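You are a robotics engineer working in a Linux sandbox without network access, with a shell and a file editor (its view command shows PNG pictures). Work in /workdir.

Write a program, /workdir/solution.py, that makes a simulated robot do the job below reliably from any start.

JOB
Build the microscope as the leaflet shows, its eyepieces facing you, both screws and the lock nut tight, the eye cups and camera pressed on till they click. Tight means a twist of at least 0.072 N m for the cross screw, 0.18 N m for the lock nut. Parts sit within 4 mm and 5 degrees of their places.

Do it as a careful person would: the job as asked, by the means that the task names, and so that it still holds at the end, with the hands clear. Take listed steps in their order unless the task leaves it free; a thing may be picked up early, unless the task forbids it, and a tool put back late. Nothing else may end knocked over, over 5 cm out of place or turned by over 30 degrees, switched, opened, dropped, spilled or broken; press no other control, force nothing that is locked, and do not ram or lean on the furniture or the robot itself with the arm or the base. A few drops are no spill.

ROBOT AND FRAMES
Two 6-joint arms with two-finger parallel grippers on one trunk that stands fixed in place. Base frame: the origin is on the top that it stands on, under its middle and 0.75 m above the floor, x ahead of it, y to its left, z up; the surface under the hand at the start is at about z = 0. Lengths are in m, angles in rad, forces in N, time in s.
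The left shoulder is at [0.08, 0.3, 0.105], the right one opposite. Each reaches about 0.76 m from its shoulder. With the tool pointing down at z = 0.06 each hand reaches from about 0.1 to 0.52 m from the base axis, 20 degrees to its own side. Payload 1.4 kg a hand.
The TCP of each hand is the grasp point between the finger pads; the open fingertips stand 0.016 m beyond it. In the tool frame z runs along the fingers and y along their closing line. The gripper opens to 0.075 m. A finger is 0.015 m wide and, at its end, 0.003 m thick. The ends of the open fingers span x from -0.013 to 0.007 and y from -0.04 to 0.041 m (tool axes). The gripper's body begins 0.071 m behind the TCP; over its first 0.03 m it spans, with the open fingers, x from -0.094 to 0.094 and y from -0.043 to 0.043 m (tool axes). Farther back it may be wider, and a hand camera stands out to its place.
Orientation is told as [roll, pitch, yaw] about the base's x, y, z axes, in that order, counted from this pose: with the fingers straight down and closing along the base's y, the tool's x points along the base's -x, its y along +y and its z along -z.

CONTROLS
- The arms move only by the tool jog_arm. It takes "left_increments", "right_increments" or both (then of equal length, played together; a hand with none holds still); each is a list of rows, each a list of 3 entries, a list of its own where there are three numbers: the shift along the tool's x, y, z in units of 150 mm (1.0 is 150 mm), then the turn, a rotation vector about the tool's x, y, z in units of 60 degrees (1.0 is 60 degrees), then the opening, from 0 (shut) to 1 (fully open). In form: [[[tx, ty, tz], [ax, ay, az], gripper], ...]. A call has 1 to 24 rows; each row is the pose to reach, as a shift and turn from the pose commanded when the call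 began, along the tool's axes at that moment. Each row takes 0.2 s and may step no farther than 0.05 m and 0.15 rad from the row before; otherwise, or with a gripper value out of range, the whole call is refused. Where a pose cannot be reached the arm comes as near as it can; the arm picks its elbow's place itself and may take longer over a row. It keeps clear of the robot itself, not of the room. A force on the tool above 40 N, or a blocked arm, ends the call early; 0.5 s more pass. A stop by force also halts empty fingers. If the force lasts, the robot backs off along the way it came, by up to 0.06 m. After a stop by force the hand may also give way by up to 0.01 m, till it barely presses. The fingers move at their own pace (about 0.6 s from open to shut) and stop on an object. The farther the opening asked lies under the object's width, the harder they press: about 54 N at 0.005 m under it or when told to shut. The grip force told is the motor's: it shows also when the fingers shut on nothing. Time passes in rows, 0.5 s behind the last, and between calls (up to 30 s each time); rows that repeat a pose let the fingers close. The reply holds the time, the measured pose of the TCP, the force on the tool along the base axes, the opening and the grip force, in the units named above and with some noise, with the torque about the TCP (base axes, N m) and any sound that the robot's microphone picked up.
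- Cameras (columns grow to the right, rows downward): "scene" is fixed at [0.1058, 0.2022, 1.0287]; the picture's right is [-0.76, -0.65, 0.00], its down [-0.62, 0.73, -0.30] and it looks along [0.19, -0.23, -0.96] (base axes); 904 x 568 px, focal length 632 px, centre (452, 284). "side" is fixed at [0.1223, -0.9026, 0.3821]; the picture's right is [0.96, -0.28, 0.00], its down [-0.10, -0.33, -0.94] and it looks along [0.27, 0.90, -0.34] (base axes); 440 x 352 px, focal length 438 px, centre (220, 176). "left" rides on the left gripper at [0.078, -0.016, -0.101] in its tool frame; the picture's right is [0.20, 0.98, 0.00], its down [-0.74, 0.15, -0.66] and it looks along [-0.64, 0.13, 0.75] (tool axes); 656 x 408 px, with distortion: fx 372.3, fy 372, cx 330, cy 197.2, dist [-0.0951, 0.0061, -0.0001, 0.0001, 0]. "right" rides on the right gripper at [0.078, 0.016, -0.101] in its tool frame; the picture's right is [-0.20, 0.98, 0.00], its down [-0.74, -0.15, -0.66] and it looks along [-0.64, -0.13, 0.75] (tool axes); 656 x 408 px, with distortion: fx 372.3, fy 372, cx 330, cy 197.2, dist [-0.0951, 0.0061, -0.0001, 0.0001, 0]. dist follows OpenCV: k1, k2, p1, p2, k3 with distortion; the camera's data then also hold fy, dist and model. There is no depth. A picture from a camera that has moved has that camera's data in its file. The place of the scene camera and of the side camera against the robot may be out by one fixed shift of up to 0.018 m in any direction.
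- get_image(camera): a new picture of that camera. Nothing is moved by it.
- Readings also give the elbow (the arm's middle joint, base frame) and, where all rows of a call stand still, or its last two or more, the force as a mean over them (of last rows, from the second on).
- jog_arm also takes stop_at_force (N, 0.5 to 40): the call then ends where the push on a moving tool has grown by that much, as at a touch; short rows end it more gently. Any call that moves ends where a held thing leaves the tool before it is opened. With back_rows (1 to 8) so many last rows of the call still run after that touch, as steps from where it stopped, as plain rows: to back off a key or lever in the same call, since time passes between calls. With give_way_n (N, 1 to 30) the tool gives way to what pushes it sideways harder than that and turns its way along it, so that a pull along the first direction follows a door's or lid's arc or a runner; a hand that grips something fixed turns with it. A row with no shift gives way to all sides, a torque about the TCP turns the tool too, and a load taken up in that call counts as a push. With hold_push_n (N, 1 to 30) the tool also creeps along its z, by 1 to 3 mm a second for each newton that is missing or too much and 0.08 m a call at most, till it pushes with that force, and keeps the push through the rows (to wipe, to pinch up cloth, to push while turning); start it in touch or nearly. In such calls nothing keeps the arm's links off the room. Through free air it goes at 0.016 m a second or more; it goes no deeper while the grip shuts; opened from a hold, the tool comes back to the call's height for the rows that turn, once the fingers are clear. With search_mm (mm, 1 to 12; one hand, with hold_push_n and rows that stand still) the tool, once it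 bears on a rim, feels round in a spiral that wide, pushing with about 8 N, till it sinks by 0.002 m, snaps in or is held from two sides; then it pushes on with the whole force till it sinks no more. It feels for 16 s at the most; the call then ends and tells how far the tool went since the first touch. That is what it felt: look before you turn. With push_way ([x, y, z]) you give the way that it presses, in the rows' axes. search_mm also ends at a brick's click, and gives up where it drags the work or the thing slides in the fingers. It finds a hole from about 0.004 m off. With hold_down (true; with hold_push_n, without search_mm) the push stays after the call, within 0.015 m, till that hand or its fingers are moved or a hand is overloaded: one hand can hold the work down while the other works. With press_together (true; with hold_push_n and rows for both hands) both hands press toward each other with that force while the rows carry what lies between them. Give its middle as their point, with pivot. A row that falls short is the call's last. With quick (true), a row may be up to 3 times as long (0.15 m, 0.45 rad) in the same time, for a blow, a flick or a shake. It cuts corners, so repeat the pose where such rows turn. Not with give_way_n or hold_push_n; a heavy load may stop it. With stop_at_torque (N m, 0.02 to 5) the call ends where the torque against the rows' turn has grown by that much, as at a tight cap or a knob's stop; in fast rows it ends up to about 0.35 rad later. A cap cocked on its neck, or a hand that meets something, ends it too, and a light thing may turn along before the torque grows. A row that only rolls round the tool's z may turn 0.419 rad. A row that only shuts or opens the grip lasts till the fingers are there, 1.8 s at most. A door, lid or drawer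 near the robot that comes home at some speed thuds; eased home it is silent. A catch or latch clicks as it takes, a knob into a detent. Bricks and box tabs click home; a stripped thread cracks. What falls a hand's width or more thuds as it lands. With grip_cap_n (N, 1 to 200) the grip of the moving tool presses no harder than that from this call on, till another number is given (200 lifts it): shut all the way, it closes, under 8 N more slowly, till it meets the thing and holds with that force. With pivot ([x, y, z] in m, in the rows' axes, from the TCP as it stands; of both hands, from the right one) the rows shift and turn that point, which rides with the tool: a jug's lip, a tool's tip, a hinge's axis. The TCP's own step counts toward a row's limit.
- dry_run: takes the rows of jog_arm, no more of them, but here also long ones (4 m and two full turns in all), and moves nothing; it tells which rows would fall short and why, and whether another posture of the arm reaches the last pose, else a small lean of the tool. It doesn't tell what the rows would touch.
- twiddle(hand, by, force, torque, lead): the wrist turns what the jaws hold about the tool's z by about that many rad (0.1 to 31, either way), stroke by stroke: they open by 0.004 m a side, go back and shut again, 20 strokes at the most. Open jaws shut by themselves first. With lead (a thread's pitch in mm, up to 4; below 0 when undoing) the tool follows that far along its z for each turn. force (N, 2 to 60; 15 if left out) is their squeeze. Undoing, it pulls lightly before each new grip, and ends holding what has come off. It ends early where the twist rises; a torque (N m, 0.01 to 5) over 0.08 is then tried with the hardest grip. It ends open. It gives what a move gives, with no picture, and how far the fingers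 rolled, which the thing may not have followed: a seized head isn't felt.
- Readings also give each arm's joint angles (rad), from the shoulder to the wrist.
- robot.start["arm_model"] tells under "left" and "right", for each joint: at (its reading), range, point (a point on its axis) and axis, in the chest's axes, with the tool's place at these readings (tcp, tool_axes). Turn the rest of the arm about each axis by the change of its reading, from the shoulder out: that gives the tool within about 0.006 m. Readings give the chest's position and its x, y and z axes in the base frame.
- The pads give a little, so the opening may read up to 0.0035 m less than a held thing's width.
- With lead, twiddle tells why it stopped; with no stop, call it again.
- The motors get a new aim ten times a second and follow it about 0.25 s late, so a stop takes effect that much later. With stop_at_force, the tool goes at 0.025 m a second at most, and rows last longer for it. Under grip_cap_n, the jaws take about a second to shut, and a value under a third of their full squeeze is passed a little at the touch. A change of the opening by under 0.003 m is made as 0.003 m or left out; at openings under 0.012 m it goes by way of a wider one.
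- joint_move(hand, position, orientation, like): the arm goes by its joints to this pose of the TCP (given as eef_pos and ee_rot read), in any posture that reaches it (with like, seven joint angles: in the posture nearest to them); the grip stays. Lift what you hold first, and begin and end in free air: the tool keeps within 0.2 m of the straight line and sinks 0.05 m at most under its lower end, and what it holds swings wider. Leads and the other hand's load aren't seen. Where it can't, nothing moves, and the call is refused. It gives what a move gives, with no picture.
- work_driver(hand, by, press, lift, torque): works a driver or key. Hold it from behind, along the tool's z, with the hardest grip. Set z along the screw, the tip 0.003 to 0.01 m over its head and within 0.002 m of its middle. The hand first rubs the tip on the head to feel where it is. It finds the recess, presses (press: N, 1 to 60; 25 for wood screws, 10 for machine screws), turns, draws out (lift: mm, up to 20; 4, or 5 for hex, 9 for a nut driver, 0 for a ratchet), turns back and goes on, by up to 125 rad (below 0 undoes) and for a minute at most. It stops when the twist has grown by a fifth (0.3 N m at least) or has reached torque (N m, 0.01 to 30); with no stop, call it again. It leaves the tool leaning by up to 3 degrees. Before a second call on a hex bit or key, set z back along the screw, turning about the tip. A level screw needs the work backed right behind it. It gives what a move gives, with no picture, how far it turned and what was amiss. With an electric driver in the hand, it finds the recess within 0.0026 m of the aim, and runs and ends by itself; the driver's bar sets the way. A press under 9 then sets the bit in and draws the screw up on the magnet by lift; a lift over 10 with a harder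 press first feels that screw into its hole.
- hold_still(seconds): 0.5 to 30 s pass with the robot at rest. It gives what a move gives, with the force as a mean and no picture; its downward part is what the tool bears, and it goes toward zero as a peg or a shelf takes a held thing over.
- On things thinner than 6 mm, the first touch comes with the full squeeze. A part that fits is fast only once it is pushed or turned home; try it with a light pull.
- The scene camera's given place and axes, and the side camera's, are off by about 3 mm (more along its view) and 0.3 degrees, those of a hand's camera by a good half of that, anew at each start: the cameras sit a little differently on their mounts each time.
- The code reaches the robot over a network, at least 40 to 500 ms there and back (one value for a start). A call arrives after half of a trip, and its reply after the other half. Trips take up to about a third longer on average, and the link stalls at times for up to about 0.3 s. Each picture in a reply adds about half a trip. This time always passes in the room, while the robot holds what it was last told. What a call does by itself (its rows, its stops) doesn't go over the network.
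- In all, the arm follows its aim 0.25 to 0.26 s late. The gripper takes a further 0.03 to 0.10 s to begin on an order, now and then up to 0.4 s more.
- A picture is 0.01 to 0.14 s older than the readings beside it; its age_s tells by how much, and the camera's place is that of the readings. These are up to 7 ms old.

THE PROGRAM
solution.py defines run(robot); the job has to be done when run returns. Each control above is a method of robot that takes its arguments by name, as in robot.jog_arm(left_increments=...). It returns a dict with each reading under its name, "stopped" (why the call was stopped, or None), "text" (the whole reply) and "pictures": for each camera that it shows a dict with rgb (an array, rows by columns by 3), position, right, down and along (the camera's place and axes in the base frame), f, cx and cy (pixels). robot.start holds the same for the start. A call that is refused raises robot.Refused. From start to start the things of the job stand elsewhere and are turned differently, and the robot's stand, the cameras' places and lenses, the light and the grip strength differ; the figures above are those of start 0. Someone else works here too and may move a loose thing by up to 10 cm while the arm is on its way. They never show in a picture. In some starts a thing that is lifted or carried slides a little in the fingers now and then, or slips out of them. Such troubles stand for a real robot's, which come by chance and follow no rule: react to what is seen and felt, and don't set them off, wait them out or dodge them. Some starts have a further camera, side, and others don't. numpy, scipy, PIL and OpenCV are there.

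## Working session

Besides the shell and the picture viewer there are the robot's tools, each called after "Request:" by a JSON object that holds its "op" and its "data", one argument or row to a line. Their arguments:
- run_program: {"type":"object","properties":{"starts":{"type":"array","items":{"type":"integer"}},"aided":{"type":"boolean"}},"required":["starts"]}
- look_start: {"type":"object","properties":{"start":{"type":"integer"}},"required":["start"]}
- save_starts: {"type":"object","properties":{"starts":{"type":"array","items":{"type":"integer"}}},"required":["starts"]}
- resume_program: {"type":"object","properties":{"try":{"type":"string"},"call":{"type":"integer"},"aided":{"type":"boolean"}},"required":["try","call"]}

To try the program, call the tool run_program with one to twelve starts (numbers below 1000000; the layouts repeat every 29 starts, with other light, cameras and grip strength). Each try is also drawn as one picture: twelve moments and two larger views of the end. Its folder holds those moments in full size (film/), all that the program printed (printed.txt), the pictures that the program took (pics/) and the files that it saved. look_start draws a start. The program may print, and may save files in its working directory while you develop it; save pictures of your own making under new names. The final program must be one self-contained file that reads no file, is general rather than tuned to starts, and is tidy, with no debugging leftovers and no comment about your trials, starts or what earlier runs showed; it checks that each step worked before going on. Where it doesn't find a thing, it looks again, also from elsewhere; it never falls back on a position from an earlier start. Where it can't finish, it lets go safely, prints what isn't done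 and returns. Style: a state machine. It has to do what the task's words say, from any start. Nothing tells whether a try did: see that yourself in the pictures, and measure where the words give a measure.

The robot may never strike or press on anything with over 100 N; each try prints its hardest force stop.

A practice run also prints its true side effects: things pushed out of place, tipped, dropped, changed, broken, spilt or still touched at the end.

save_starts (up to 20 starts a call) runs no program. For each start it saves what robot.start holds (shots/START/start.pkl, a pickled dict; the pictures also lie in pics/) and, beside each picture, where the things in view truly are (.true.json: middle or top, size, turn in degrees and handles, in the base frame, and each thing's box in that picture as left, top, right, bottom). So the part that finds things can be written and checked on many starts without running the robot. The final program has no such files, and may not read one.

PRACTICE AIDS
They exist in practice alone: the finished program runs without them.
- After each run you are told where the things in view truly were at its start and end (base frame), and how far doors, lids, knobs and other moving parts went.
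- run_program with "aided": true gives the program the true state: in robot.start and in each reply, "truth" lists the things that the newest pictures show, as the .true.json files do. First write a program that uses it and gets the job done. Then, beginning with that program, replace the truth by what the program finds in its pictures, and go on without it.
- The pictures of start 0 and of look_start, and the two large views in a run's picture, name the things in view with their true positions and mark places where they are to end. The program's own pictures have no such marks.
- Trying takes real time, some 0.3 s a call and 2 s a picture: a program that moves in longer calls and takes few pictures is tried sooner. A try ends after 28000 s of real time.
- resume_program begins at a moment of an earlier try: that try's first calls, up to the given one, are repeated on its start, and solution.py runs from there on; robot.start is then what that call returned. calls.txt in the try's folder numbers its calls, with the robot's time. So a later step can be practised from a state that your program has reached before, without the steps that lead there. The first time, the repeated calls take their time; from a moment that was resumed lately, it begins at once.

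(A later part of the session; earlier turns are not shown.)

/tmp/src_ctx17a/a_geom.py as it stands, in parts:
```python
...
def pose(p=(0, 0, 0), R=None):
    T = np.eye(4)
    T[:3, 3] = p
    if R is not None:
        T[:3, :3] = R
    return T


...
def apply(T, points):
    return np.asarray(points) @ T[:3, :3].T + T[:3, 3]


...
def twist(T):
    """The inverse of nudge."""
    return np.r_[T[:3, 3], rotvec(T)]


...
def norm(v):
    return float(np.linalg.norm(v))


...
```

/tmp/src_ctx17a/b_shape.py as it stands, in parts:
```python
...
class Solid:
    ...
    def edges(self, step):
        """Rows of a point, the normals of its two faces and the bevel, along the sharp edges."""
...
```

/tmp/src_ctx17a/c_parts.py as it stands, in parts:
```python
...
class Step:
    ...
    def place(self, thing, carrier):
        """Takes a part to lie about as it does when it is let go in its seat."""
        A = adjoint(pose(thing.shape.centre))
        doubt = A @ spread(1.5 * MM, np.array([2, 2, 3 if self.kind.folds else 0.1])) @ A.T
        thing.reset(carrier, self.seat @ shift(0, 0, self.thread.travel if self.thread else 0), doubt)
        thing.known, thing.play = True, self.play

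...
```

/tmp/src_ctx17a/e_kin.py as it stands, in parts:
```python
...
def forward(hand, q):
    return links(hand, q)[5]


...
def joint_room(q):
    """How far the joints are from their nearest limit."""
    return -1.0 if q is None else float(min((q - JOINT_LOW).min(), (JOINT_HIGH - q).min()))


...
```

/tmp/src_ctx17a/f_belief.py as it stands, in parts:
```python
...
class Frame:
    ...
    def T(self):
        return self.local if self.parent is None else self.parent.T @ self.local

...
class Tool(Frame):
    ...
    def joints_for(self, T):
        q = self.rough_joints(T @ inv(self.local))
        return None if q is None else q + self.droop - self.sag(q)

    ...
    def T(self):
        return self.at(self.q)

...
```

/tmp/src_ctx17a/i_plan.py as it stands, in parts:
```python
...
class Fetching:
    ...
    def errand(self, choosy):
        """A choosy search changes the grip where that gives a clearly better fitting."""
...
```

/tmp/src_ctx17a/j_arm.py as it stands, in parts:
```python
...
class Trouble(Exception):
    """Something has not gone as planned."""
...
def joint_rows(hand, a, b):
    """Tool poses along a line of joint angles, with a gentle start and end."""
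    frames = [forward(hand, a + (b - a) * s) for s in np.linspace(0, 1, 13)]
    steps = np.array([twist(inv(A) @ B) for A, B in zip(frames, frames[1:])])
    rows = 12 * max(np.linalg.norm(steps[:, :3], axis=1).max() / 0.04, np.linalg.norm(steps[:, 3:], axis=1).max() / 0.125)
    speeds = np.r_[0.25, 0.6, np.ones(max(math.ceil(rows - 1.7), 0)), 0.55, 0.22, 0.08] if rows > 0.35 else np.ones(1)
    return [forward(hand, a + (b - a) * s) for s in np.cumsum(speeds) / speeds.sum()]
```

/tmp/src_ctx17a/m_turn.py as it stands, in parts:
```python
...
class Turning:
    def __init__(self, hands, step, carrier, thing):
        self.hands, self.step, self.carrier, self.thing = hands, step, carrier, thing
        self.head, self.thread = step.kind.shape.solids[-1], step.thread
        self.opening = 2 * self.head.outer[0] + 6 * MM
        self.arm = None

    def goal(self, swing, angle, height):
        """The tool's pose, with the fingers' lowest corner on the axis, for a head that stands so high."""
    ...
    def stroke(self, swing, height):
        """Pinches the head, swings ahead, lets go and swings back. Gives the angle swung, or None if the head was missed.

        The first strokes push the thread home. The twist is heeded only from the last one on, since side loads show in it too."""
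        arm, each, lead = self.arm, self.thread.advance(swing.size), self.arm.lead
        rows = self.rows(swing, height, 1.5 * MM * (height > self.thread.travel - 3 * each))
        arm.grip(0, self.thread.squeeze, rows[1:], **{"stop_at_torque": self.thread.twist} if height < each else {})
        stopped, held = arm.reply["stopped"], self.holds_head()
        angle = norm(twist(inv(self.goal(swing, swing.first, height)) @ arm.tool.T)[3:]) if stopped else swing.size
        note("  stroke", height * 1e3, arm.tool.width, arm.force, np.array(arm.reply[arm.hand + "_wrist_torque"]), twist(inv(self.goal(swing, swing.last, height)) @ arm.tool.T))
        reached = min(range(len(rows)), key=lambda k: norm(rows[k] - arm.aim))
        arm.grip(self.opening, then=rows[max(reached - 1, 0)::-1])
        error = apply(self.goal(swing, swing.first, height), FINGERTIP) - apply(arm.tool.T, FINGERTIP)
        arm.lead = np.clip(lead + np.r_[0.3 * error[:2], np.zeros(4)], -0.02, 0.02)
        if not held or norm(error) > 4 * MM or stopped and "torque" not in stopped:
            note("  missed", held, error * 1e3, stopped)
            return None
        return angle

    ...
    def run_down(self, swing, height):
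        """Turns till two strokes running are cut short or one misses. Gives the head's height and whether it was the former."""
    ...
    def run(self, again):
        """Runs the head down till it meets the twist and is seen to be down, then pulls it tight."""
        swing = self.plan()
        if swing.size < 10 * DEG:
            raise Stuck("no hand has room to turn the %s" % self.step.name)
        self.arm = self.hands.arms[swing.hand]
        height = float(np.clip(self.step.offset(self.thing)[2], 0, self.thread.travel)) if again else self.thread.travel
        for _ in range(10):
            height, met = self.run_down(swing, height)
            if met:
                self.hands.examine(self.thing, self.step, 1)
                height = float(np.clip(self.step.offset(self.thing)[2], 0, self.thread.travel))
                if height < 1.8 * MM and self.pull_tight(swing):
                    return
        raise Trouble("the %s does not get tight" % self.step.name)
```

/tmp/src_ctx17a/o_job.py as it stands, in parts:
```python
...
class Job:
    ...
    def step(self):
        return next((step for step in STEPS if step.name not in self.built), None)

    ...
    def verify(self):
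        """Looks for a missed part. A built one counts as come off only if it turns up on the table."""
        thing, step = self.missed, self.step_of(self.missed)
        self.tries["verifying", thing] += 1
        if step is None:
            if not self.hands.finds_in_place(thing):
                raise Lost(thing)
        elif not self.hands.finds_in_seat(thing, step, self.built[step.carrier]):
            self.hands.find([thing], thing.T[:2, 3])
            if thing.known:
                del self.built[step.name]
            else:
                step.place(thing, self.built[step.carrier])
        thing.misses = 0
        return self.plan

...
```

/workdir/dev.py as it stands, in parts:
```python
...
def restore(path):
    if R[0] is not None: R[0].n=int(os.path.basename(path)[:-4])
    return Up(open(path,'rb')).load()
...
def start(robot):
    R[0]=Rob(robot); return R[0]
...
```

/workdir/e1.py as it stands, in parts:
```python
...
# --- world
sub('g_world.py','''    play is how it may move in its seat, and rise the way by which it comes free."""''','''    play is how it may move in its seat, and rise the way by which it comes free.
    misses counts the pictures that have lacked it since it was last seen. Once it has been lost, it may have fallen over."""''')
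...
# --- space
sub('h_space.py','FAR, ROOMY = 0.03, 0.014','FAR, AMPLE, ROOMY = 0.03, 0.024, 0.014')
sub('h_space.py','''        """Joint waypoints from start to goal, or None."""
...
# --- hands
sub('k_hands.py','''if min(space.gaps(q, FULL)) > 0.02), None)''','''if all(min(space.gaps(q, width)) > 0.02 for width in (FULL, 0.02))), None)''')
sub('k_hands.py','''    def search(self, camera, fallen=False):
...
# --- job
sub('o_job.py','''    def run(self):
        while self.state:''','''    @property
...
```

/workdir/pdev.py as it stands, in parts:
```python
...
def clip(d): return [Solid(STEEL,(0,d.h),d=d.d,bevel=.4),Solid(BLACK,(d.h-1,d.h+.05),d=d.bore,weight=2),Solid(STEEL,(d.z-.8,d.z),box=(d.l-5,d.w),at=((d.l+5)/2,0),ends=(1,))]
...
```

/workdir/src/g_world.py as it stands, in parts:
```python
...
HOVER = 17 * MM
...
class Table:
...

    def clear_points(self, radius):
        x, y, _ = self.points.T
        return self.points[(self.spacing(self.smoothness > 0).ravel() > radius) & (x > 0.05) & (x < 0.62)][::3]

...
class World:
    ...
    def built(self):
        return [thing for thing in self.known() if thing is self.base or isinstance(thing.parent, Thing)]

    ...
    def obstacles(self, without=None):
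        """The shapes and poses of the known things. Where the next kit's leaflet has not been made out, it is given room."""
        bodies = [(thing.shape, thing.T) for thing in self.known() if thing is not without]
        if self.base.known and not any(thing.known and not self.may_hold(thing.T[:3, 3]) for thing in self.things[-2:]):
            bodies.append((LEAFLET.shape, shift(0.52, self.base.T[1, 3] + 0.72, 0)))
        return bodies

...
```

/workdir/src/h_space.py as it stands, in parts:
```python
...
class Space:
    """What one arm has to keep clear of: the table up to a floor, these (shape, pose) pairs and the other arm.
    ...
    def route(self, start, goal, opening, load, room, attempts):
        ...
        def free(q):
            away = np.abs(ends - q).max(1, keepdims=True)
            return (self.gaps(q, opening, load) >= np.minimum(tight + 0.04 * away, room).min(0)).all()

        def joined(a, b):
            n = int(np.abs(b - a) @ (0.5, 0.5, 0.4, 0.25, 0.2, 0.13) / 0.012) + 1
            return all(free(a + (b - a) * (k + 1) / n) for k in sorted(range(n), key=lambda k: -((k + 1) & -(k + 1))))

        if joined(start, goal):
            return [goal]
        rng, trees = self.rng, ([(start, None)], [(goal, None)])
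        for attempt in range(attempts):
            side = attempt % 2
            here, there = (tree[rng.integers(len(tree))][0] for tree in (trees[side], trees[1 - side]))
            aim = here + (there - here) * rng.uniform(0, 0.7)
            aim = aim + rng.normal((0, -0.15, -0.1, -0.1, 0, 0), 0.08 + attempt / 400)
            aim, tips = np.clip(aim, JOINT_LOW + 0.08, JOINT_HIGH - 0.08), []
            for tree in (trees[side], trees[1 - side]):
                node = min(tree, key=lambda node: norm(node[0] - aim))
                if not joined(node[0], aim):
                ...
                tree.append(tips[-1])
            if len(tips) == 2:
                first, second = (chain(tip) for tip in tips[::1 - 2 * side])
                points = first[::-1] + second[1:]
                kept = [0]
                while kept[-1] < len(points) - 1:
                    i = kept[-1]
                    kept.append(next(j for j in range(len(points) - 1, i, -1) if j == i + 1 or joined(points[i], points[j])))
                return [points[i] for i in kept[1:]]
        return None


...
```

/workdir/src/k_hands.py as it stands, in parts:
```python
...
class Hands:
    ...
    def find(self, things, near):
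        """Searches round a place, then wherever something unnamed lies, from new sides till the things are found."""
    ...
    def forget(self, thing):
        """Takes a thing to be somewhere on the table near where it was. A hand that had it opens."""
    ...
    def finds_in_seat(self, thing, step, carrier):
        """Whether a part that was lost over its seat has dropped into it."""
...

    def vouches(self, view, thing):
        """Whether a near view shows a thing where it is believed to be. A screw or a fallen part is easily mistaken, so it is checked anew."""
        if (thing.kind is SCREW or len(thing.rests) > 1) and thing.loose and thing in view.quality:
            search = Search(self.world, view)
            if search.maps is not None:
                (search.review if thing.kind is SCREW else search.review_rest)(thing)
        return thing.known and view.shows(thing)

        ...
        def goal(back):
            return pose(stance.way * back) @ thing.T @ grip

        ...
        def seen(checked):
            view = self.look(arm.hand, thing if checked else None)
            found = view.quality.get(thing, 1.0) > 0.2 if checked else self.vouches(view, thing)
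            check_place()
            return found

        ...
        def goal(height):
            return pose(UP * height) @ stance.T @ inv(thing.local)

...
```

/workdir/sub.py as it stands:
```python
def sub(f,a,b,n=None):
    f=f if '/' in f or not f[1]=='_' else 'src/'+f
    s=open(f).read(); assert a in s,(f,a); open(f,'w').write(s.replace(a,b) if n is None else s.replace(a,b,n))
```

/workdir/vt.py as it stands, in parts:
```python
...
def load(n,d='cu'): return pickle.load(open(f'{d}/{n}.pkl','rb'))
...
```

```bash
cd /workdir && grep -E "  stroke|missed|result|firm|TROUBLE| !" runs/082_start1023/log.txt | awk '$1>=300 && $1<=470' | cut -c1-150 | awk '!/stroke/ || $4<0.006 || n++%6==0' | head -90
```

```text
300   stroke 3.079 0.0078 [-8.8 3.4 0.2] [-0.11 0 0.05] [-0.8 2.0 2.5|-0.3 0.1 0.7]
304   stroke 2.694 0 [-7.5 4.3 -0.1] [-0.07 0.07 0.01] [-4.5 3.1 0.3|-0.5 -0.9 0.7]
305   missed False [1.49 -0.73 0.824] None
325   stroke 1.926 0.0078 [-10.1 2.4 -0.6] [-0.14 -0.07 0.04] [-0.8 2.3 2.1|-0.4 -0.5 0.6]
337   stroke 0.7731 0.0078 [-9.5 3.6 1] [-0.14 0.12 0.08] [-1.3 1.3 3.0|-0.3 -0.2 0.4]
341   stroke 0.3889 0 [-6.3 3.1 0.3] [-0.06 0.09 0] [-3.9 1.3 1.1|-0.4 -0.7 0.5]
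342   missed False [-0.835 1.22 -0.347] None
358   stroke 0 0 [-7.3 2.8 0.1] [-0.08 0.04 0.03] [-4.2 2.0 1.7|-0.4 -0.7 0.8]
359   missed False [0.038 0.228 -0.599] None
370   stroke 0 0.0076 [-9.3 3.2 0] [-0.08 0.03 0.02] [-1.5 2.1 1.5|-0.4 -0.5 0.3]
372    ! stopped in row 10 (left hand): the held thing left the tool; the commanded pose is now the measured one
372   stroke 0 0 [0.9 1.2 0.6] [0.01 0.05 -0.02] [-0.5 -3.1 -2.3|-15.4 0.7 -12.5]
373   missed False [2.33 0.881 1.15] stopped in row 10 (left hand): the held thing left the tool; the commanded pose is now the measured one
384    ! stopped in row 4 (left hand): the force on the tool passed its limit at 40 N (the readings are from after the stop); the commanded pose is no
384   stroke 0 0 [0.6 1.6 4.5] [0.05 0.14 -0.06] [-5.0 -11.5 3.0|-54.2 0.8 -45.3]
385   missed False [0.897 0.304 -0.298] stopped in row 4 (left hand): the force on the tool passed its limit at 40 N (the readings are from after the 
396    ! stopped in row 5 (left hand): the held thing left the tool; the commanded pose is now the measured one
396   stroke 0 0 [-2.1 1.9 0.8] [0.07 0 0.03] [-3.9 -11.3 2.0|-43.6 0.0 -37.3]
397   missed False [1.14 -1.81 -0.284] stopped in row 5 (left hand): the held thing left the tool; the commanded pose is now the measured one
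406    ! stopped in row 10 (left hand): the torque grew by the amount asked; the commanded pose is now the measured one
408    ! stopped in row 7 (left hand): the held thing left the tool; the commanded pose is now the measured one
408   stroke 0 0 [0.6 1.7 2.6] [-0.03 0.12 -0.02] [-1.0 -6.6 -0.9|-33.1 0.0 -26.7]
409   missed False [-5.44 -9.4 -0.309] stopped in row 7 (left hand): the held thing left the tool; the commanded pose is now the measured one
420    ! stopped in row 6 (left hand): the torque grew by the amount asked; the commanded pose is now the measured one
422    ! stopped in row 7 (left hand): the held thing left the tool; the commanded pose is now the measured one
422   stroke 0 0 [-1.4 1.6 1.4] [0.03 0 0] [-1.6 -8.3 -0.5|-32.4 0.2 -27.7]
423   missed False [1.23 0.431 -0.265] stopped in row 7 (left hand): the held thing left the tool; the commanded pose is now the measured one
431    ! stopped in row 6 (left hand): the torque grew by the amount asked; the commanded pose is now the measured one
433    ! stopped in row 8 (left hand): the held thing left the tool; the commanded pose is now the measured one
433   stroke 0 0 [-0.2 1.8 1] [0.05 0 -0.03] [-1.5 -6.2 -1.5|-25.5 0.5 -21.0]
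434   missed False [2.18 0.602 0.516] stopped in row 8 (left hand): the held thing left the tool; the commanded pose is now the measured one
444    ! stopped in row 3 (left hand): the held thing left the tool; the commanded pose is now the measured one
444   stroke 0 0 [-1.7 2.9 1.6] [0.05 0.15 -0.05] [-7.3 -13.1 6.2|-53.5 -0.3 -46.0]
445   missed False [9.05 -0.682 1.15] stopped in row 3 (left hand): the held thing left the tool; the commanded pose is now the measured one
446 TROUBLE the left screw does not get tight
447 result 0.5943 10.38 [-0.0 0.0 0.1|-0.0 -0.0 -0.0] [0.1 0.1 0.5|0.1 0.1 0.1]
456    ! stopped in row 11 (left hand): the torque grew by the amount asked; the commanded pose is now the measured one
458    ! stopped in row 4 (left hand): the torque grew by the amount asked; the commanded pose is now the measured one
460    ! stopped in row 3 (left hand): the torque grew by the amount asked; the commanded pose is now the measured one
460   stroke 0 0.0078 [2.4 -2.1 1.4] [0.17 0.05 -0.07] [-5.5 -6.4 6.2|-59.8 -0.6 -47.9]
468 result 0.913 7.63 [-0.0 -0.0 -0.3|0.0 -0.0 -0.0] [0.1 0.1 0.4|0.1 0.1 0.1]
```

```bash
cd /workdir && python3 - <<'E'
from sub import sub
sub('k_hands.py','''    def vouches(self, view, thing):''','''    def finds_on_table(self, thing, step, carrier):
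        """Whether a part that was believed to be in its seat turns up on the table. If not, it is still taken to be seated."""
        self.forget(thing)
        self.find([thing], thing.T[:2, 3])
        if not thing.known:
            step.place(thing, carrier)
        return thing.parent is None

    def vouches(self, view, thing):''')
sub('o_job.py','''        elif not self.hands.finds_in_seat(thing, step, self.built[step.carrier]):
            self.hands.find([thing], thing.T[:2, 3])
            if thing.known:
                del self.built[step.name]
            else:
                step.place(thing, self.built[step.carrier])
''','''        elif not self.hands.finds_in_seat(thing, step, self.built[step.carrier]):
            if self.hands.finds_on_table(thing, step, self.built[step.carrier]):
                del self.built[step.name]
''')
sub('m_turn.py','''        self.arm = None

''','''        self.arm, self.blanks = None, 0

''')
sub('m_turn.py','''        angle = norm(twist(inv(self.goal(swing, swing.first, height)) @ arm.tool.T)[3:]) if stopped else swing.size
''','''        self.blanks = 0 if held or stopped else self.blanks + 1
        angle = norm(twist(inv(self.goal(swing, swing.first, height)) @ arm.tool.T)[3:]) if stopped else swing.size
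''')
sub('m_turn.py','''            height, met = self.run_down(swing, height)
''','''            height, met = self.run_down(swing, height)
            if self.blanks > 4:
                self.hands.finds_on_table(self.thing, self.step, self.carrier)
                raise Trouble("the fingers shut on nothing where the %s should be" % self.step.name)
''')
E
cat t50.py; cat src/h_find.py | sed -n 1,290p
```

```text
# offline whole-job plan with an ideal robot from a survey checkpoint: t50.py 63_29 ...
from dev import *
import dev,glob,sys,o_job,k_hands,l_fit,m_turn,n_base,j_arm
LOG=[]
def nt(*a):
    if a[0] in('errand','errand staging','TROUBLE','facing','swing','pressing','straighten'): LOG.append(' '.join(map(fmt,a)))
for m in MODS:
    if hasattr(sys.modules[m],'note'): sys.modules[m].note=nt
class All(dict):
    def get(s,k,d=None): return 1.0
class FV:
    quality=All(); amount=All()
    def shows(s,t): return True
    def lacks(s,t,q=0): return False
def play(a,goals,**o):
    a.aim=a.told=goals[-1] if len(goals) else a.aim; a.tool.read(a.told); a.reply=dict(a.reply,stopped=None); return True
def grip(a,opening,cap=None,then=(),**o):
    a.opening=opening; a.tool.width=max(opening,W[0]-1.5*MM if opening<W[0] else 0); a.play([a.aim,*then]); return a.tool.width
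W=[0]
_seize=Hands.seize
def seize(H,t,st): W[0]=st.grip.width; return _seize(H,t,st)
_travel=Arm.travel
def travel(a,q,opening=None,floor=0.0):
    _travel(a,q,opening,floor)
    if not a.held: a.tool.width=a.opening
Arm.play,Arm.grip,Hands.seize,Arm.travel=play,grip,seize,travel
Hands.look=lambda H,*a,**k: FV()
Hands.vouches=lambda H,v,t: True
Hands.look_round=lambda H: None
Hands.find=lambda H,*a: [setattr(t,"known",True) for t in a[0] if t.kind is CUP]
Hands.search_at=lambda H,*a: []
def insert(F):
    a,s=F.arm,F.step; F.world.clicked=False
    a.travel(a.joints_for(F.goal(s.depth+HOVER))); a.glide([F.goal(s.short)])
Fitting.insert=insert
def trun(T,again):
    sw=T.plan(); LOG.append('turn %s %.0f'%(sw.hand,sw.size/DEG))
    if sw.size<10*DEG: raise Stuck('no room to turn')
    T.arm=T.hands.use(sw.hand); T.approach(sw,0.0); T.leave(sw,0.0)
Turning.run=trun
def push(P,aside): P.hands.world.clicked=True; return aside
Pressing.push=push
def ck(job):
    if job.state==job.accept and job.step.spins: job.fitted.reset(job.carrier,job.step.seat.copy(),np.eye(6)*1e-8)
    if job.trouble and job.state in(job.recover,job.give_up) and not hasattr(job,'saved'):
        job.saved=1; os.makedirs('off/ck',exist_ok=True); Pk(open(f'off/ck/{job.tag}.pkl','wb')).dump(job)
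o_job.checkpoint=ck
def ex(H,t,step,skipped=0):
    if step.spins: t.reset(t.parent,step.seat.copy(),np.eye(6)*1e-8)
    for b in H.world.built():
        if b.parent and b.doubt(b.parent)[5,5]>1e-3: b.reset(b.parent,b.local,np.eye(6)*1e-8)
    return 1.0
Hands.examine=ex
def first(r):
    ns=sorted(int(os.path.basename(f)[:-4]) for f in glob.glob(rundir(r)+'/ck/*.pkl')); return restore(f'{rundir(r)}/ck/{ns[0]}.pkl')
ALL=[f'59_{s}' for s in (6,8,9,10,11,12,13,14)]+[f'63_{s}' for s in (29,30,31,32,33,34,36,44,45,46,47)]+[f'64_{s}' for s in range(48,58)]
if __name__=='__main__':
    v='-v' in sys.argv; args=[a for a in sys.argv[1:] if a!='-v']
    for r in ALL[0::2] if args==['a'] else ALL[1::2] if args==['b'] else args:
        J=first(r); J.tag=int(r.split('_')[1]); LOG.clear(); t0=time.process_time()
        J.robot=RR
        miss=[t.kind.name for t in J.world.things[:-3] if not t.known]
        with contextlib.redirect_stdout(io.StringIO()): J.run()
        er=[l for l in LOG if l.startswith('errand')]
        print(r,'layout',J.tag%29,'built',len(J.built)-1,'errands',len(er),'missing',miss,'cpu %.0f'%(time.process_time()-t0),[l for l in LOG if l.startswith('turn')],flush=True)
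        for l in LOG:
            if v or l.startswith(('TROUBLE','errand staging')): print('    ',l[:200],flush=True)
from g_world import *
# ---------------------------------------------------------------------------------------------
# Finding things in a picture: patches that aren't table are compared with each kind's looks.

# For each colour, the least and most brightness and paleness of a top, then of a wall.
# Both are reckoned against the table: paleness 0 is its hue, 1 is grey, and more is bluish.
LOOKS = {WHITE: (-0.4, 9, 0.5, 1.6, -1.0, 9, -0.2, 1.6), BLACK: (-9, -0.25, 0.0, 1.75, -9, -0.45, -0.5, 1.75),
         GREY: (-0.8, 0.25, 0.4, 1.7, -9, 0.0, -0.3, 1.7), STEEL: (-0.8, 9, 0.35, 1.7, -1.1, 9, -0.4, 1.7),
         BLUE: (-9, 9, 1.75, 99, -9, 9, 1.3, 99), LENS: (-9, 9, 1.0, 99, -9, 9, 0.5, 99),
         RED: (-9, 9, -99, 99, -9, 9, -99, 99), YELLOW: (-0.6, 9, -99, 0.5, -9, 9, -99, 0.5),
         PAPER: (-1.5, 9, 0.3, 9, -1.5, 9, 0.3, 9), PINE: (-0.5, 9, -0.9, 0.35, -1.2, 9, -0.9, 0.35)}
AROUND = 2 * WOOD


class Search:
    """What a view shows besides the known things."""

    def __init__(self, world, view):
        self.world, self.view, self.picture = world, view, view.picture
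        self.back = inv(view.camera.T)
        self.bodies = [(shape, self.back @ T) for shape, T in ROBOT]
        self.explain()
        self.maps, self.strangers = self.classify(), []

    def explain(self, but=None):
        """Masks out the robot and the known things."""
        self.open = self.picture.free.copy()
        self.others = [(t.shape, self.back @ t.T) for t in self.view.amount if t.known and t is not but] + self.bodies
        for shape, T in self.others:
            for solid in shape.solids:
                self.picture.cover(apply(T, solid.corners), 6 if shape is LEAFLET.shape else 3, self.open)

    def on_table(self, uv, z=0.0):
        T = inv(self.back)
        rays = self.picture.rays(uv) @ T[:3, :3].T
        return T[:3, 3] + rays * ((z - T[2, 3]) / np.minimum(rays[:, 2:], -1e-3))

    def classify(self):
        """For each colour and side, a map of how much each pixel speaks for it; None with no table in view."""
        g = np.log(self.picture.image + 10)
        light, red, yellow = g.mean(-1), g[..., 0] - g[..., 1], g[..., 1] - g[..., 2]
        uv = np.argwhere(self.open[::4, ::4])[:, ::-1] * 4
        x, y, _ = self.on_table(uv).T
        u, v = uv[(x > -0.03) & (x < 0.6) & (y > -0.7) & (y < 0.6)].T
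        warm = (red[v, u] > 0.08) & (red[v, u] < 0.42) & (yellow[v, u] > 0.22) & (yellow[v, u] < 0.55)
        if warm.sum() < 300:
            return None
        u, v = u[warm], v[warm]
        red, yellow = red - np.median(red[v, u]), yellow - np.median(yellow[v, u])
        pale = -(0.18 * red + 0.25 * yellow) / 0.095
        hue = (np.abs(pale) < 0.35) & (red < 0.15)
        share = (hue & (light > np.median(light[v, u]) - 0.7)).astype(np.float32)
        light = light - (cv2.blur(light * share, (101, 101)) + 0.02 * np.median(light[v, u])) / (cv2.blur(share, (101, 101)) + 0.02)
        self.wood, self.light = hue & (light > -0.6), light
        uv = np.argwhere(cv2.erode((self.wood & self.open)[::2, ::2], np.ones((3, 3), np.uint8)))[:, ::-1] * 2
        x, y, _ = self.on_table(uv).T
        uv = np.vstack([uv[(x > -0.08) & (x < 0.72) & (np.abs(y) < 0.86)], np.c_[u, v][:3]])
        self.top = cv2.fillConvexPoly(np.zeros_like(self.open), cv2.convexHull(uv.astype(np.int32)), 1)
        maps = np.zeros((2 * len(ALBEDO), *light.shape), np.float32)
        maps[AROUND] = np.where(self.wood, 1, -1)
        for colour, limits in LOOKS.items():
            for side, (dark, bright, least, most) in enumerate((limits[:4], limits[4:])):
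                fits = (light > dark) & (light < bright) & (pale > least) & (pale < most) & ((red > 0.2) == (colour == RED))
                maps[2 * colour + side] = np.where(fits, np.where(self.wood, 0.3, 1), -1)
        return maps

    def pattern(self, shape, T, count):
        """Points over a body as the camera sees it and on the table round it, with the map for each."""
        uv = self.picture.project(apply(self.back @ T, shape.rows[:, :3]))
        low, high = np.clip([uv.min(0), uv.max(0)], -60, np.array(self.open.shape[::-1]) + 60)
        step = max(math.sqrt(np.prod(high - low) / count), 1.0)
        rim = math.ceil(2.0 / step) + 1
        us, vs = (np.arange(a - (rim + 1) * step, b + (rim + 2) * step, step) for a, b in zip(low, high))
        uv = grid(us, vs, 0)[:, :2]
        rays = self.picture.rays(uv)
        depth, what = cast([(shape, self.back @ T)], rays)
        inside = (what[:, 0] == 0).reshape(len(vs), len(us)).astype(np.uint8)
        near, far = (cv2.dilate(inside, np.ones((2 * k + 1,) * 2, np.uint8)).ravel() > 0 for k in (rim - 1, rim))
        around, inside = self.on_table(uv[far & ~near]), inside.ravel() > 0
        around = around[around[:, 0] < 0.67]
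        points = np.vstack([apply(inv(self.back), rays[inside] * depth[inside, None]), around])
        shaded = (what[inside, 2] > 0) & ((what[inside, 3] != BLACK) | (abs(T[2, 2]) > 0.9))
        return points, np.r_[2 * what[inside, 3] + shaded, np.full(len(around), AROUND)].astype(int)

    def likeness(self, shape, T, shifts=np.zeros((1, 3)), count=900):
        """How well the colours in and round a body agree with the picture, under each shift."""
        points, labels = self.pattern(shape, T, count)
        uv = self.picture.project(apply(self.back, points + shifts[:, None]))
        u, v = np.moveaxis(np.clip(np.round(uv).astype(int), 0, np.array(self.open.shape[::-1]) - 1), -1, 0)
        votes, least = self.maps[labels, v, u] * self.open[v, u], 0.3 if shape is LEAFLET.shape else 0.75
        inner, outer = (votes[:, part].sum(1) / np.maximum(self.open[v, u][:, part].sum(1), least * part.sum() + 1)
                        for part in (labels != AROUND, labels == AROUND))
        return 0.6 * inner + 0.4 * outer

    def islands(self):
        """Numbers the connected areas that aren't table."""
        return cv2.connectedComponents(cv2.morphologyEx((~self.wood).astype(np.uint8), cv2.MORPH_CLOSE, np.ones((3, 3), np.uint8)))[1]

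    def outline(self, shape, T, margin=0):
        mask = np.ones_like(self.open)
        for solid in shape.solids:
            self.picture.cover(apply(self.back @ T, solid.corners), margin, mask)
        return mask == 0

    def match(self, kind, T):
        """A part more likely stands than not. A screw resembles a piece of many a larger thing, so it has to fill an island of its own."""
        likeness = self.likeness(kind.shape, T)[0]
        if kind is not SCREW:
            return likeness - 0.07 * (T[2, 2] < 0.9)
        own = self.outline(kind.shape, T)
        island = np.isin(self.islands, np.setdiff1d(self.islands[own], [0]))
        overlap = (own & island).sum() / max((own | island).sum(), 1)
        return min(0.15 + (likeness + overlap) / 2, 3.5 * (overlap - 0.25))

    def guess(self, kind, middle, reach, rest, yaws=None):
        """The pose near a point at which the colours agree best, and how well."""
        steps = np.linspace(-reach, reach, 11)
        shifts, best = grid(steps, steps, 0.0), (-1.0, None)
        for yaw in yaws or np.arange(0, 360 // (1 if abs(rest[2, 2]) < 0.9 else kind.folds or 360), 15):
            T = kind.laid(rest, middle, yaw * DEG)
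            scores = self.likeness(kind.shape, T, shifts, 150)
            best = max(best, (scores.max(), pose(shifts[scores.argmax()]) @ T), key=lambda b: b[0])
        return best

    def guesses(self, thing, middle):
        """For each way in which a thing may lie, how well and in what pose it agrees with the colours round a pixel."""
        kind, reach = thing.kind, 0.4 * thing.shape.radius + 2 * MM
        for rest in thing.rests:
            place = self.on_table(middle[None], min(apply(rest, kind.shape.centre)[2], 0.03 if kind is COLUMN else 1.0))[0]
            yield *self.guess(kind, place, reach, rest), kind, reach / 8 + MM

    def patches(self):
        """The middle, width and mean votes of each patch that is neither table nor known, the largest first."""
        strange = cv2.morphologyEx((self.open & ~self.wood).astype(np.uint8), cv2.MORPH_CLOSE, np.ones((3, 3), np.uint8))
        found = []
        for neck in (1, 5, 11):
            mask = cv2.morphologyEx(strange & self.top, cv2.MORPH_OPEN, cv2.getStructuringElement(cv2.MORPH_ELLIPSE, (neck, neck)))
            count, labels, stats, middles = cv2.connectedComponentsWithStats(mask)
            for k in sorted(range(1, count), key=lambda k: -stats[k, 4]):
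                x, y, w, h, area = stats[k]
                place = self.on_table(middles[k][None])[0]
                scale = apply(self.back, place)[2] / self.picture.f[0]
                own = labels[y:y + h, x:x + w] == k
                if (area > 5 * neck ** 2 and 0 < scale < 3 * MM and self.world.may_hold(place)
                        and self.open[y:y + h, x:x + w][own].mean() > 0.7):
                    found.append((middles[k], math.sqrt(area), scale, (self.maps[:, y:y + h, x:x + w][:, own] > 0).mean(1)))
        return found

    def confirm(self, kind, T, metres, degrees):
        """Fits a guess to the edges. Gives its worth and pose."""
        if not kind.has_heading(T):
            degrees = 0.1
        A = adjoint(inv(T) @ self.view.camera.T)
        prior = on_table(T, metres, degrees) + A @ self.view.camera.doubt() @ A.T
        fit = Fit(self.picture, [(kind.shape, self.back @ T)] + self.others, prior)
        if fit.amount < 5 or fit.solve().quality < SEEN:
            return 0.0, T
        T = inv(self.back) @ fit.T
        return fit.quality + self.match(kind, T), T

    def best_turn(self, kind, T, worth):
        """The best of a pose and of those turned from it that may be taken for it."""
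        turns = ((), (180,), (-20, 20, 70, 90, 110))[kind.folds] if abs(T[2, 2]) > 0.9 else range(20, 360, 20)
        for angles in ((-25, 0, 25, 155, 180, 205), (-12, 12, 168, 180, 192)) if kind is SCREW else (turns,):
            others = [self.confirm(kind, about(apply(T, kind.shape.centre), rz(angle * DEG)) @ T, 2 * MM, 6) for angle in angles]
            worth, T = max([(worth, T)] + others, key=lambda option: option[0])
        return worth, T

    def adopt(self, thing, T, worth):
        """Takes a thing to be at rest at about T, and lets this view place it."""
        rest = min((rest @ turn for rest in thing.rests for turn in thing.kind.turns), key=lambda rest: norm(rest[2, :3] - T[2, :3]))
        level = turn_onto(T[:3, :3] @ rest[2, :3], UP) @ pose(R=T[:3, :3])
        middle = apply(T, thing.shape.centre)
        eye = self.view.camera.T[:3, 3]
        height = apply(rest, thing.shape.centre)[2]
        middle = eye + (middle - eye) * (height - eye[2]) / (middle[2] - eye[2])
        thing.put(pose(middle) @ level @ pose(-thing.shape.centre), 0.03, 20)
        camera = self.view.camera
        error = twist(inv(inv(camera.T) @ thing.T) @ self.back @ T)
        thing.measure(camera, error, loosely(thing.shape, 0.004 * norm(middle - eye), 2))
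        self.world.observe(self.view, thing)
        thing.grain, thing.worth = self.grain(thing), worth
        self.explain()

    def grain(self, thing):
        return norm(apply(self.back @ thing.T, thing.shape.centre)) / self.picture.f[0]

    def review(self, thing):
        """Checks that a loose thing is what it was taken for, and that it lies the right way round."""
        self.explain(thing)
        uv = self.picture.project(apply(self.back @ thing.T, thing.kind.skin))
        if self.open[self.outline(thing.shape, thing.T, 3)].mean() > (0.99 if thing.kind is SCREW else 0.7):
            worth = self.view.quality[thing] + self.match(thing.kind, thing.T)
            best, T = self.best_turn(thing.kind, thing.T, worth + 0.05)
            note("   review", thing.kind.name, worth, best)
            if best < SURE and self.has_rival(uv.mean(0), best) or best < (1.2 if thing.kind is SCREW else 1.1):
                self.world.doubt_in(thing)
            elif best > worth + 0.05:
                self.adopt(thing, T, best)
            thing.grain, thing.worth = min(thing.grain, self.grain(thing)), max(thing.worth, worth)
        self.explain()

    def best_rest(self, kind, T, worth):
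        """The best of a pose and of the other ways in which a fallen part may lie there."""
        middle, axis = apply(T, kind.shape.centre), T[:3, 2] if abs(T[2, 2]) < 0.9 else T[:3, 0]
        for rest in kind.rests:
            yaws = range(0, 360, 90) if kind.has_heading(rest) else (0,)
            for X in (kind.laid(rest, middle, math.atan2(axis[1], axis[0]) + yaw * DEG) for yaw in yaws):
                other, X = self.confirm(kind, X, 3 * MM, 6)
                worth, T = max((worth, T), (other, X), key=lambda option: option[0])
        return worth, T

    def review_rest(self, thing):
        """Checks which way up a fallen part lies."""
        self.explain(thing)
        worth = self.view.quality[thing] + self.match(thing.kind, thing.T) + 0.05
        best, T = self.best_rest(thing.kind, thing.T, worth)
        note("   rests", thing.kind.name, worth, best, thing.T[2, :3], T[2, :3])
        if best > max(worth, 1.1):
            self.adopt(thing, T, best)

    def has_rival(self, middle, worth):
        """Whether the patch at a place in the picture is taken for one of the missing things, which matches it better."""
        patches = [patch for patch in self.patches() if norm(patch[0] - middle) < 0.7 * patch[1]]
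        return any(self.identify(*patch, worth + 0.15) for patch in patches[:1])

    def run(self, thorough=False):
        """Looks for the things that aren't known. A thorough search also doubts those that have not matched well."""
        if self.maps is None:
            return
        for thing in list(self.view.quality):
            unsure = self.view.lacks(thing) or thorough and thing.worth < SURE
            if thing.known and thing.loose and self.grain(thing) < (2 if unsure else 0.7) * thing.grain:
                self.review(thing)
        for thing in self.world.things[-2:]:
            if not thing.known:
                guesses = [self.guess(LEAFLET, (0.6, y, 0), 0.06, np.eye(4), (-8, 0, 8)) for y in np.arange(-0.6, 0.7, 0.12)]
                score, T = max(guesses, key=lambda g: g[0])
                worth, T = self.confirm(LEAFLET, T, 8 * MM, 3) if score > 0.5 else (0, T)
                note("   leaflet", score, worth, T[:2, 3], yaw_of(T) / DEG)
                if worth < 1.2:
                    break
                self.adopt(thing, T, worth)
        tried, patches = [], self.patches()
        while patches:
            middle, width, scale, votes = patches.pop(0)
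            if all(norm(np.r_[middle, 2 * width] - other) > 0.25 * width for other in tried):
                tried.append(np.r_[middle, 2 * width])
                if self.identify(middle, width, scale, votes):
                    patches = self.patches()
        self.strangers = [self.on_table(middle[None])[0] for middle, width, scale, _ in self.patches() if 5 * MM < width * scale < 0.1]
        self.chart()

    def identify(self, middle, width, scale, votes, least=0.0):
        """Tells whether a patch is one of the things that aren't known."""
        wanted, size, guesses = {t.kind: t for t in self.world.things[:-2] if not t.known}, width * scale, []
        for kind, thing in wanted.items():
            if kind.sizes[0] < size < kind.sizes[1] and kind.shape.radius > 10 * scale and votes[kind.colours].max() > 0.25:
                guesses += self.guesses(thing, middle)
        if BLOCK in wanted and size < 8 * MM and scale < 1.5 * MM and votes[2 * BLACK] > 0.25:
            x, y, _ = self.on_table(middle[None], BLOCK.shape.high[2])[0]
            poses = [shift(x, y, 0) @ rz(a * DEG) @ mm(18, 0, 0) for a in range(0, 360, 6)]
            T = min(poses, key=lambda T: self.picture.sample(self.picture.image, self.picture.project(apply(self.back @ T, [(0.018, 0, 0.011)]))).sum())
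            guesses.append((1.0, T, BLOCK, 1.5 * MM))
        found = [(*self.confirm(kind, T, metres, 6), kind) for k, (score, T, kind, metres) in enumerate(sorted(guesses, key=lambda g: -g[0]))
                 if score > 0.35 and (k < 3 or wanted[kind].fallen)]
        worth, T, kind = max(found, key=lambda f: f[0], default=(0, None, None))
        found and note("   patch", middle.round(), size * 1000, scale * 1000, *["%s %.2f" % (f[2].name, f[0]) for f in found])
        if worth > (0.5 if kind is SCREW else 1.0):
            worth, T = self.best_turn(kind, T, worth)
        taken = worth > 1.0 and worth > max(self.world.worth_needed(kind, T), least)
        if taken:
            self.adopt(wanted[kind], T, worth)
        return taken

    def chart(self):
        table = self.world.table
        seen = apply(self.back, table.points)
        uv = self.picture.project(seen)
        near = (seen[:, 2] > 0.05) & (np.hypot(seen[:, 0], seen[:, 1]) < 1.3 * seen[:, 2])
        light = cv2.GaussianBlur(self.light, (0, 0), 1.3)
        edges = np.hypot(cv2.Sobel(light, -1, 1, 0), cv2.Sobel(light, -1, 0, 1)) > 0.3
        marred = cv2.dilate(cv2.erode(self.open, np.ones((5, 5), np.uint8)) & (edges | ~self.wood), np.ones((5, 5), np.uint8))
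        masks = (self.open & self.wood, self.open & ~self.wood, marred)
        table.mark(*(near & (self.picture.sample(mask, uv, cv2.INTER_NEAREST) > 0) for mask in masks), self.world.known())
```

```bash
cd /workdir && python3 - <<'E'
from sub import sub
sub('g_world.py','''    def clear_points(self, radius):
        x, y, _ = self.points.T
''','''    def insets(self, points):
        """How far points lie inside the table's edges, as far as those have been seen."""
        low, high = np.percentile(self.points[self.bare.ravel(), :2], (0.2, 99.8), axis=0)
        return np.minimum(points[..., :2] - low, high - points[..., :2]).min(-1)

    def clear_points(self, radius):
        x = self.points[:, 0]
''')
sub('h_space.py','''        if joined(start, goal):
            return [goal]
        rng, trees = self.rng, ([(start, None)], [(goal, None)])
''','''        if joined(start, goal):
            return self.safer([start, goal], load, joined)
        rng, trees = self.rng, ([(start, None)], [(goal, None)])
''')
sub('h_space.py','''                return [points[i] for i in kept[1:]]
        return None
''','''                return self.safer([points[i] for i in kept], load, joined)
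        return None

    def hazard(self, points, load):
        """How bad a fall of the load would be, summed along a path. It is worse from high up, and near the table's edge."""
        poses = np.array([forward(self.tool.hand, a + (b - a) * s) for a, b in zip(points, points[1:]) for s in np.arange(1, 7) / 6])
        poses = np.concatenate([[forward(self.tool.hand, points[0])], poses])
        places = poses[:, :3, :3] @ load.mean(0) + poses[:, :3, 3]
        lengths = np.linalg.norm(np.diff(places, axis=0), axis=1) + 0.2 * np.linalg.norm(np.diff(poses[:, :3, :3], axis=0), axis=(1, 2))
        harm = np.maximum(places[:, 2], 0.1) + np.exp(-self.table.insets(places) / (0.02 + 0.4 * places[:, 2].clip(0)))
        return lengths @ (harm[1:] + harm[:-1]) / 2

    def safer(self, points, load, joined):
        """Moves the corners of a path so that its load goes low and well inside the table's edges. Leaves out the start."""
        best = points if len(points) > 2 else [points[0], (points[0] + points[1]) / 2, points[1]]
        least, checks = load is not None and self.hazard(points, load), 0
        for attempt in range(200 if least > 0.08 else 0):
            k = self.rng.integers(1, len(best) - 1)
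            inward = (best[k - 1] + best[k + 1]) / 2 - best[k]
            q = best[k] + inward * self.rng.uniform(0, 0.4) + self.rng.normal(0, 0.25, 6) * (self.rng.random(6) < 0.5)
            trial = best[:k] + [q] + best[k + 1:]
            hazard = self.hazard(trial, load) if joint_room(q) > 0.08 else math.inf
            if hazard < (0.85 if len(points) == 2 else 0.97) * least and checks < 30:
                checks += 1
                if joined(best[k - 1], q) and joined(q, best[k + 1]):
                    points, best, least = trial, trial, hazard
        return points[1:]
''')
E
cat > t100.py <<'E'
from dev import *
job=restore('/workdir/runs/082_start1033/ck/1158.pkl'); w=job.world; arm=job.hands.arms['right']; th=arm.held; st=job.errand.goal
q=arm.joints_for(pose(UP*HOVER)@st.T@inv(th.local))
sp=Space(w,'right',w.obstacles(th)); load=apply(th.local,th.kind.skin)
np.set_printoptions(precision=2,suppress=True)
print(np.percentile(w.table.points[w.table.bare.ravel(), :2], (0.2, 99.8), axis=0))
_s=Space.safer
def safer(s,p,l,j):
    t=time.process_time(); r=_s(s,p,l,j); print('hazard',s.hazard(p,l),s.hazard([p[0]]+r,l),len(p),len(r)+1,'cpu',time.process_time()-t); return r
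Space.safer=safer
for i in range(4):
    path=sp.path(arm.tool.q,q,arm.tool.width,load)
    P=np.array([apply(T@th.local,th.shape.centre) for a,b in zip([arm.tool.q]+path,path) for T in joint_rows('right',a,b)])
    print(len(P),*P[::4])
E
python3 t100.py
```

```text
[[-0.06 -0.79]
 [ 0.74  0.6 ]]
hazard 1.0082759603393494 0.5286188537116154 4 4 cpu 1.340946558
36 [ 0.57 -0.68  0.05] [ 0.59 -0.67  0.13] [ 0.58 -0.65  0.22] [ 0.59 -0.59  0.24] [ 0.58 -0.48  0.27] [ 0.57 -0.43  0.28] [ 0.56 -0.35  0.2 ] [ 0.5  -0.26  0.12] [ 0.43 -0.2   0.06]
hazard 0.8789778489253033 0.4689680415202155 5 5 cpu 1.1743863810000001
39 [ 0.57 -0.68  0.05] [ 0.53 -0.67  0.12] [ 0.49 -0.66  0.17] [ 0.52 -0.61  0.27] [ 0.53 -0.59  0.29] [ 0.56 -0.47  0.25] [ 0.56 -0.33  0.2 ] [ 0.54 -0.28  0.18] [ 0.5  -0.23  0.12] [ 0.42 -0.19  0.06]
hazard 1.0742720521789695 0.5492901081976205 5 5 cpu 1.3926390049999995
42 [ 0.57 -0.68  0.05] [ 0.56 -0.71  0.15] [ 0.54 -0.72  0.22] [ 0.52 -0.66  0.24] [ 0.5  -0.62  0.25] [ 0.53 -0.52  0.25] [ 0.51 -0.38  0.26] [ 0.47 -0.28  0.27] [ 0.46 -0.25  0.26] [ 0.45 -0.21  0.14] [ 0.42 -0.19  0.06]
hazard 1.5826741234210027 0.692807107066871 4 4 cpu 1.209347804
38 [ 0.57 -0.68  0.05] [ 0.6  -0.69  0.15] [ 0.61 -0.69  0.25] [ 0.62 -0.62  0.28] [ 0.6  -0.49  0.33] [ 0.56 -0.41  0.37] [ 0.57 -0.37  0.31] [ 0.55 -0.28  0.2 ] [ 0.48 -0.21  0.1 ] [ 0.42 -0.19  0.05]
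```

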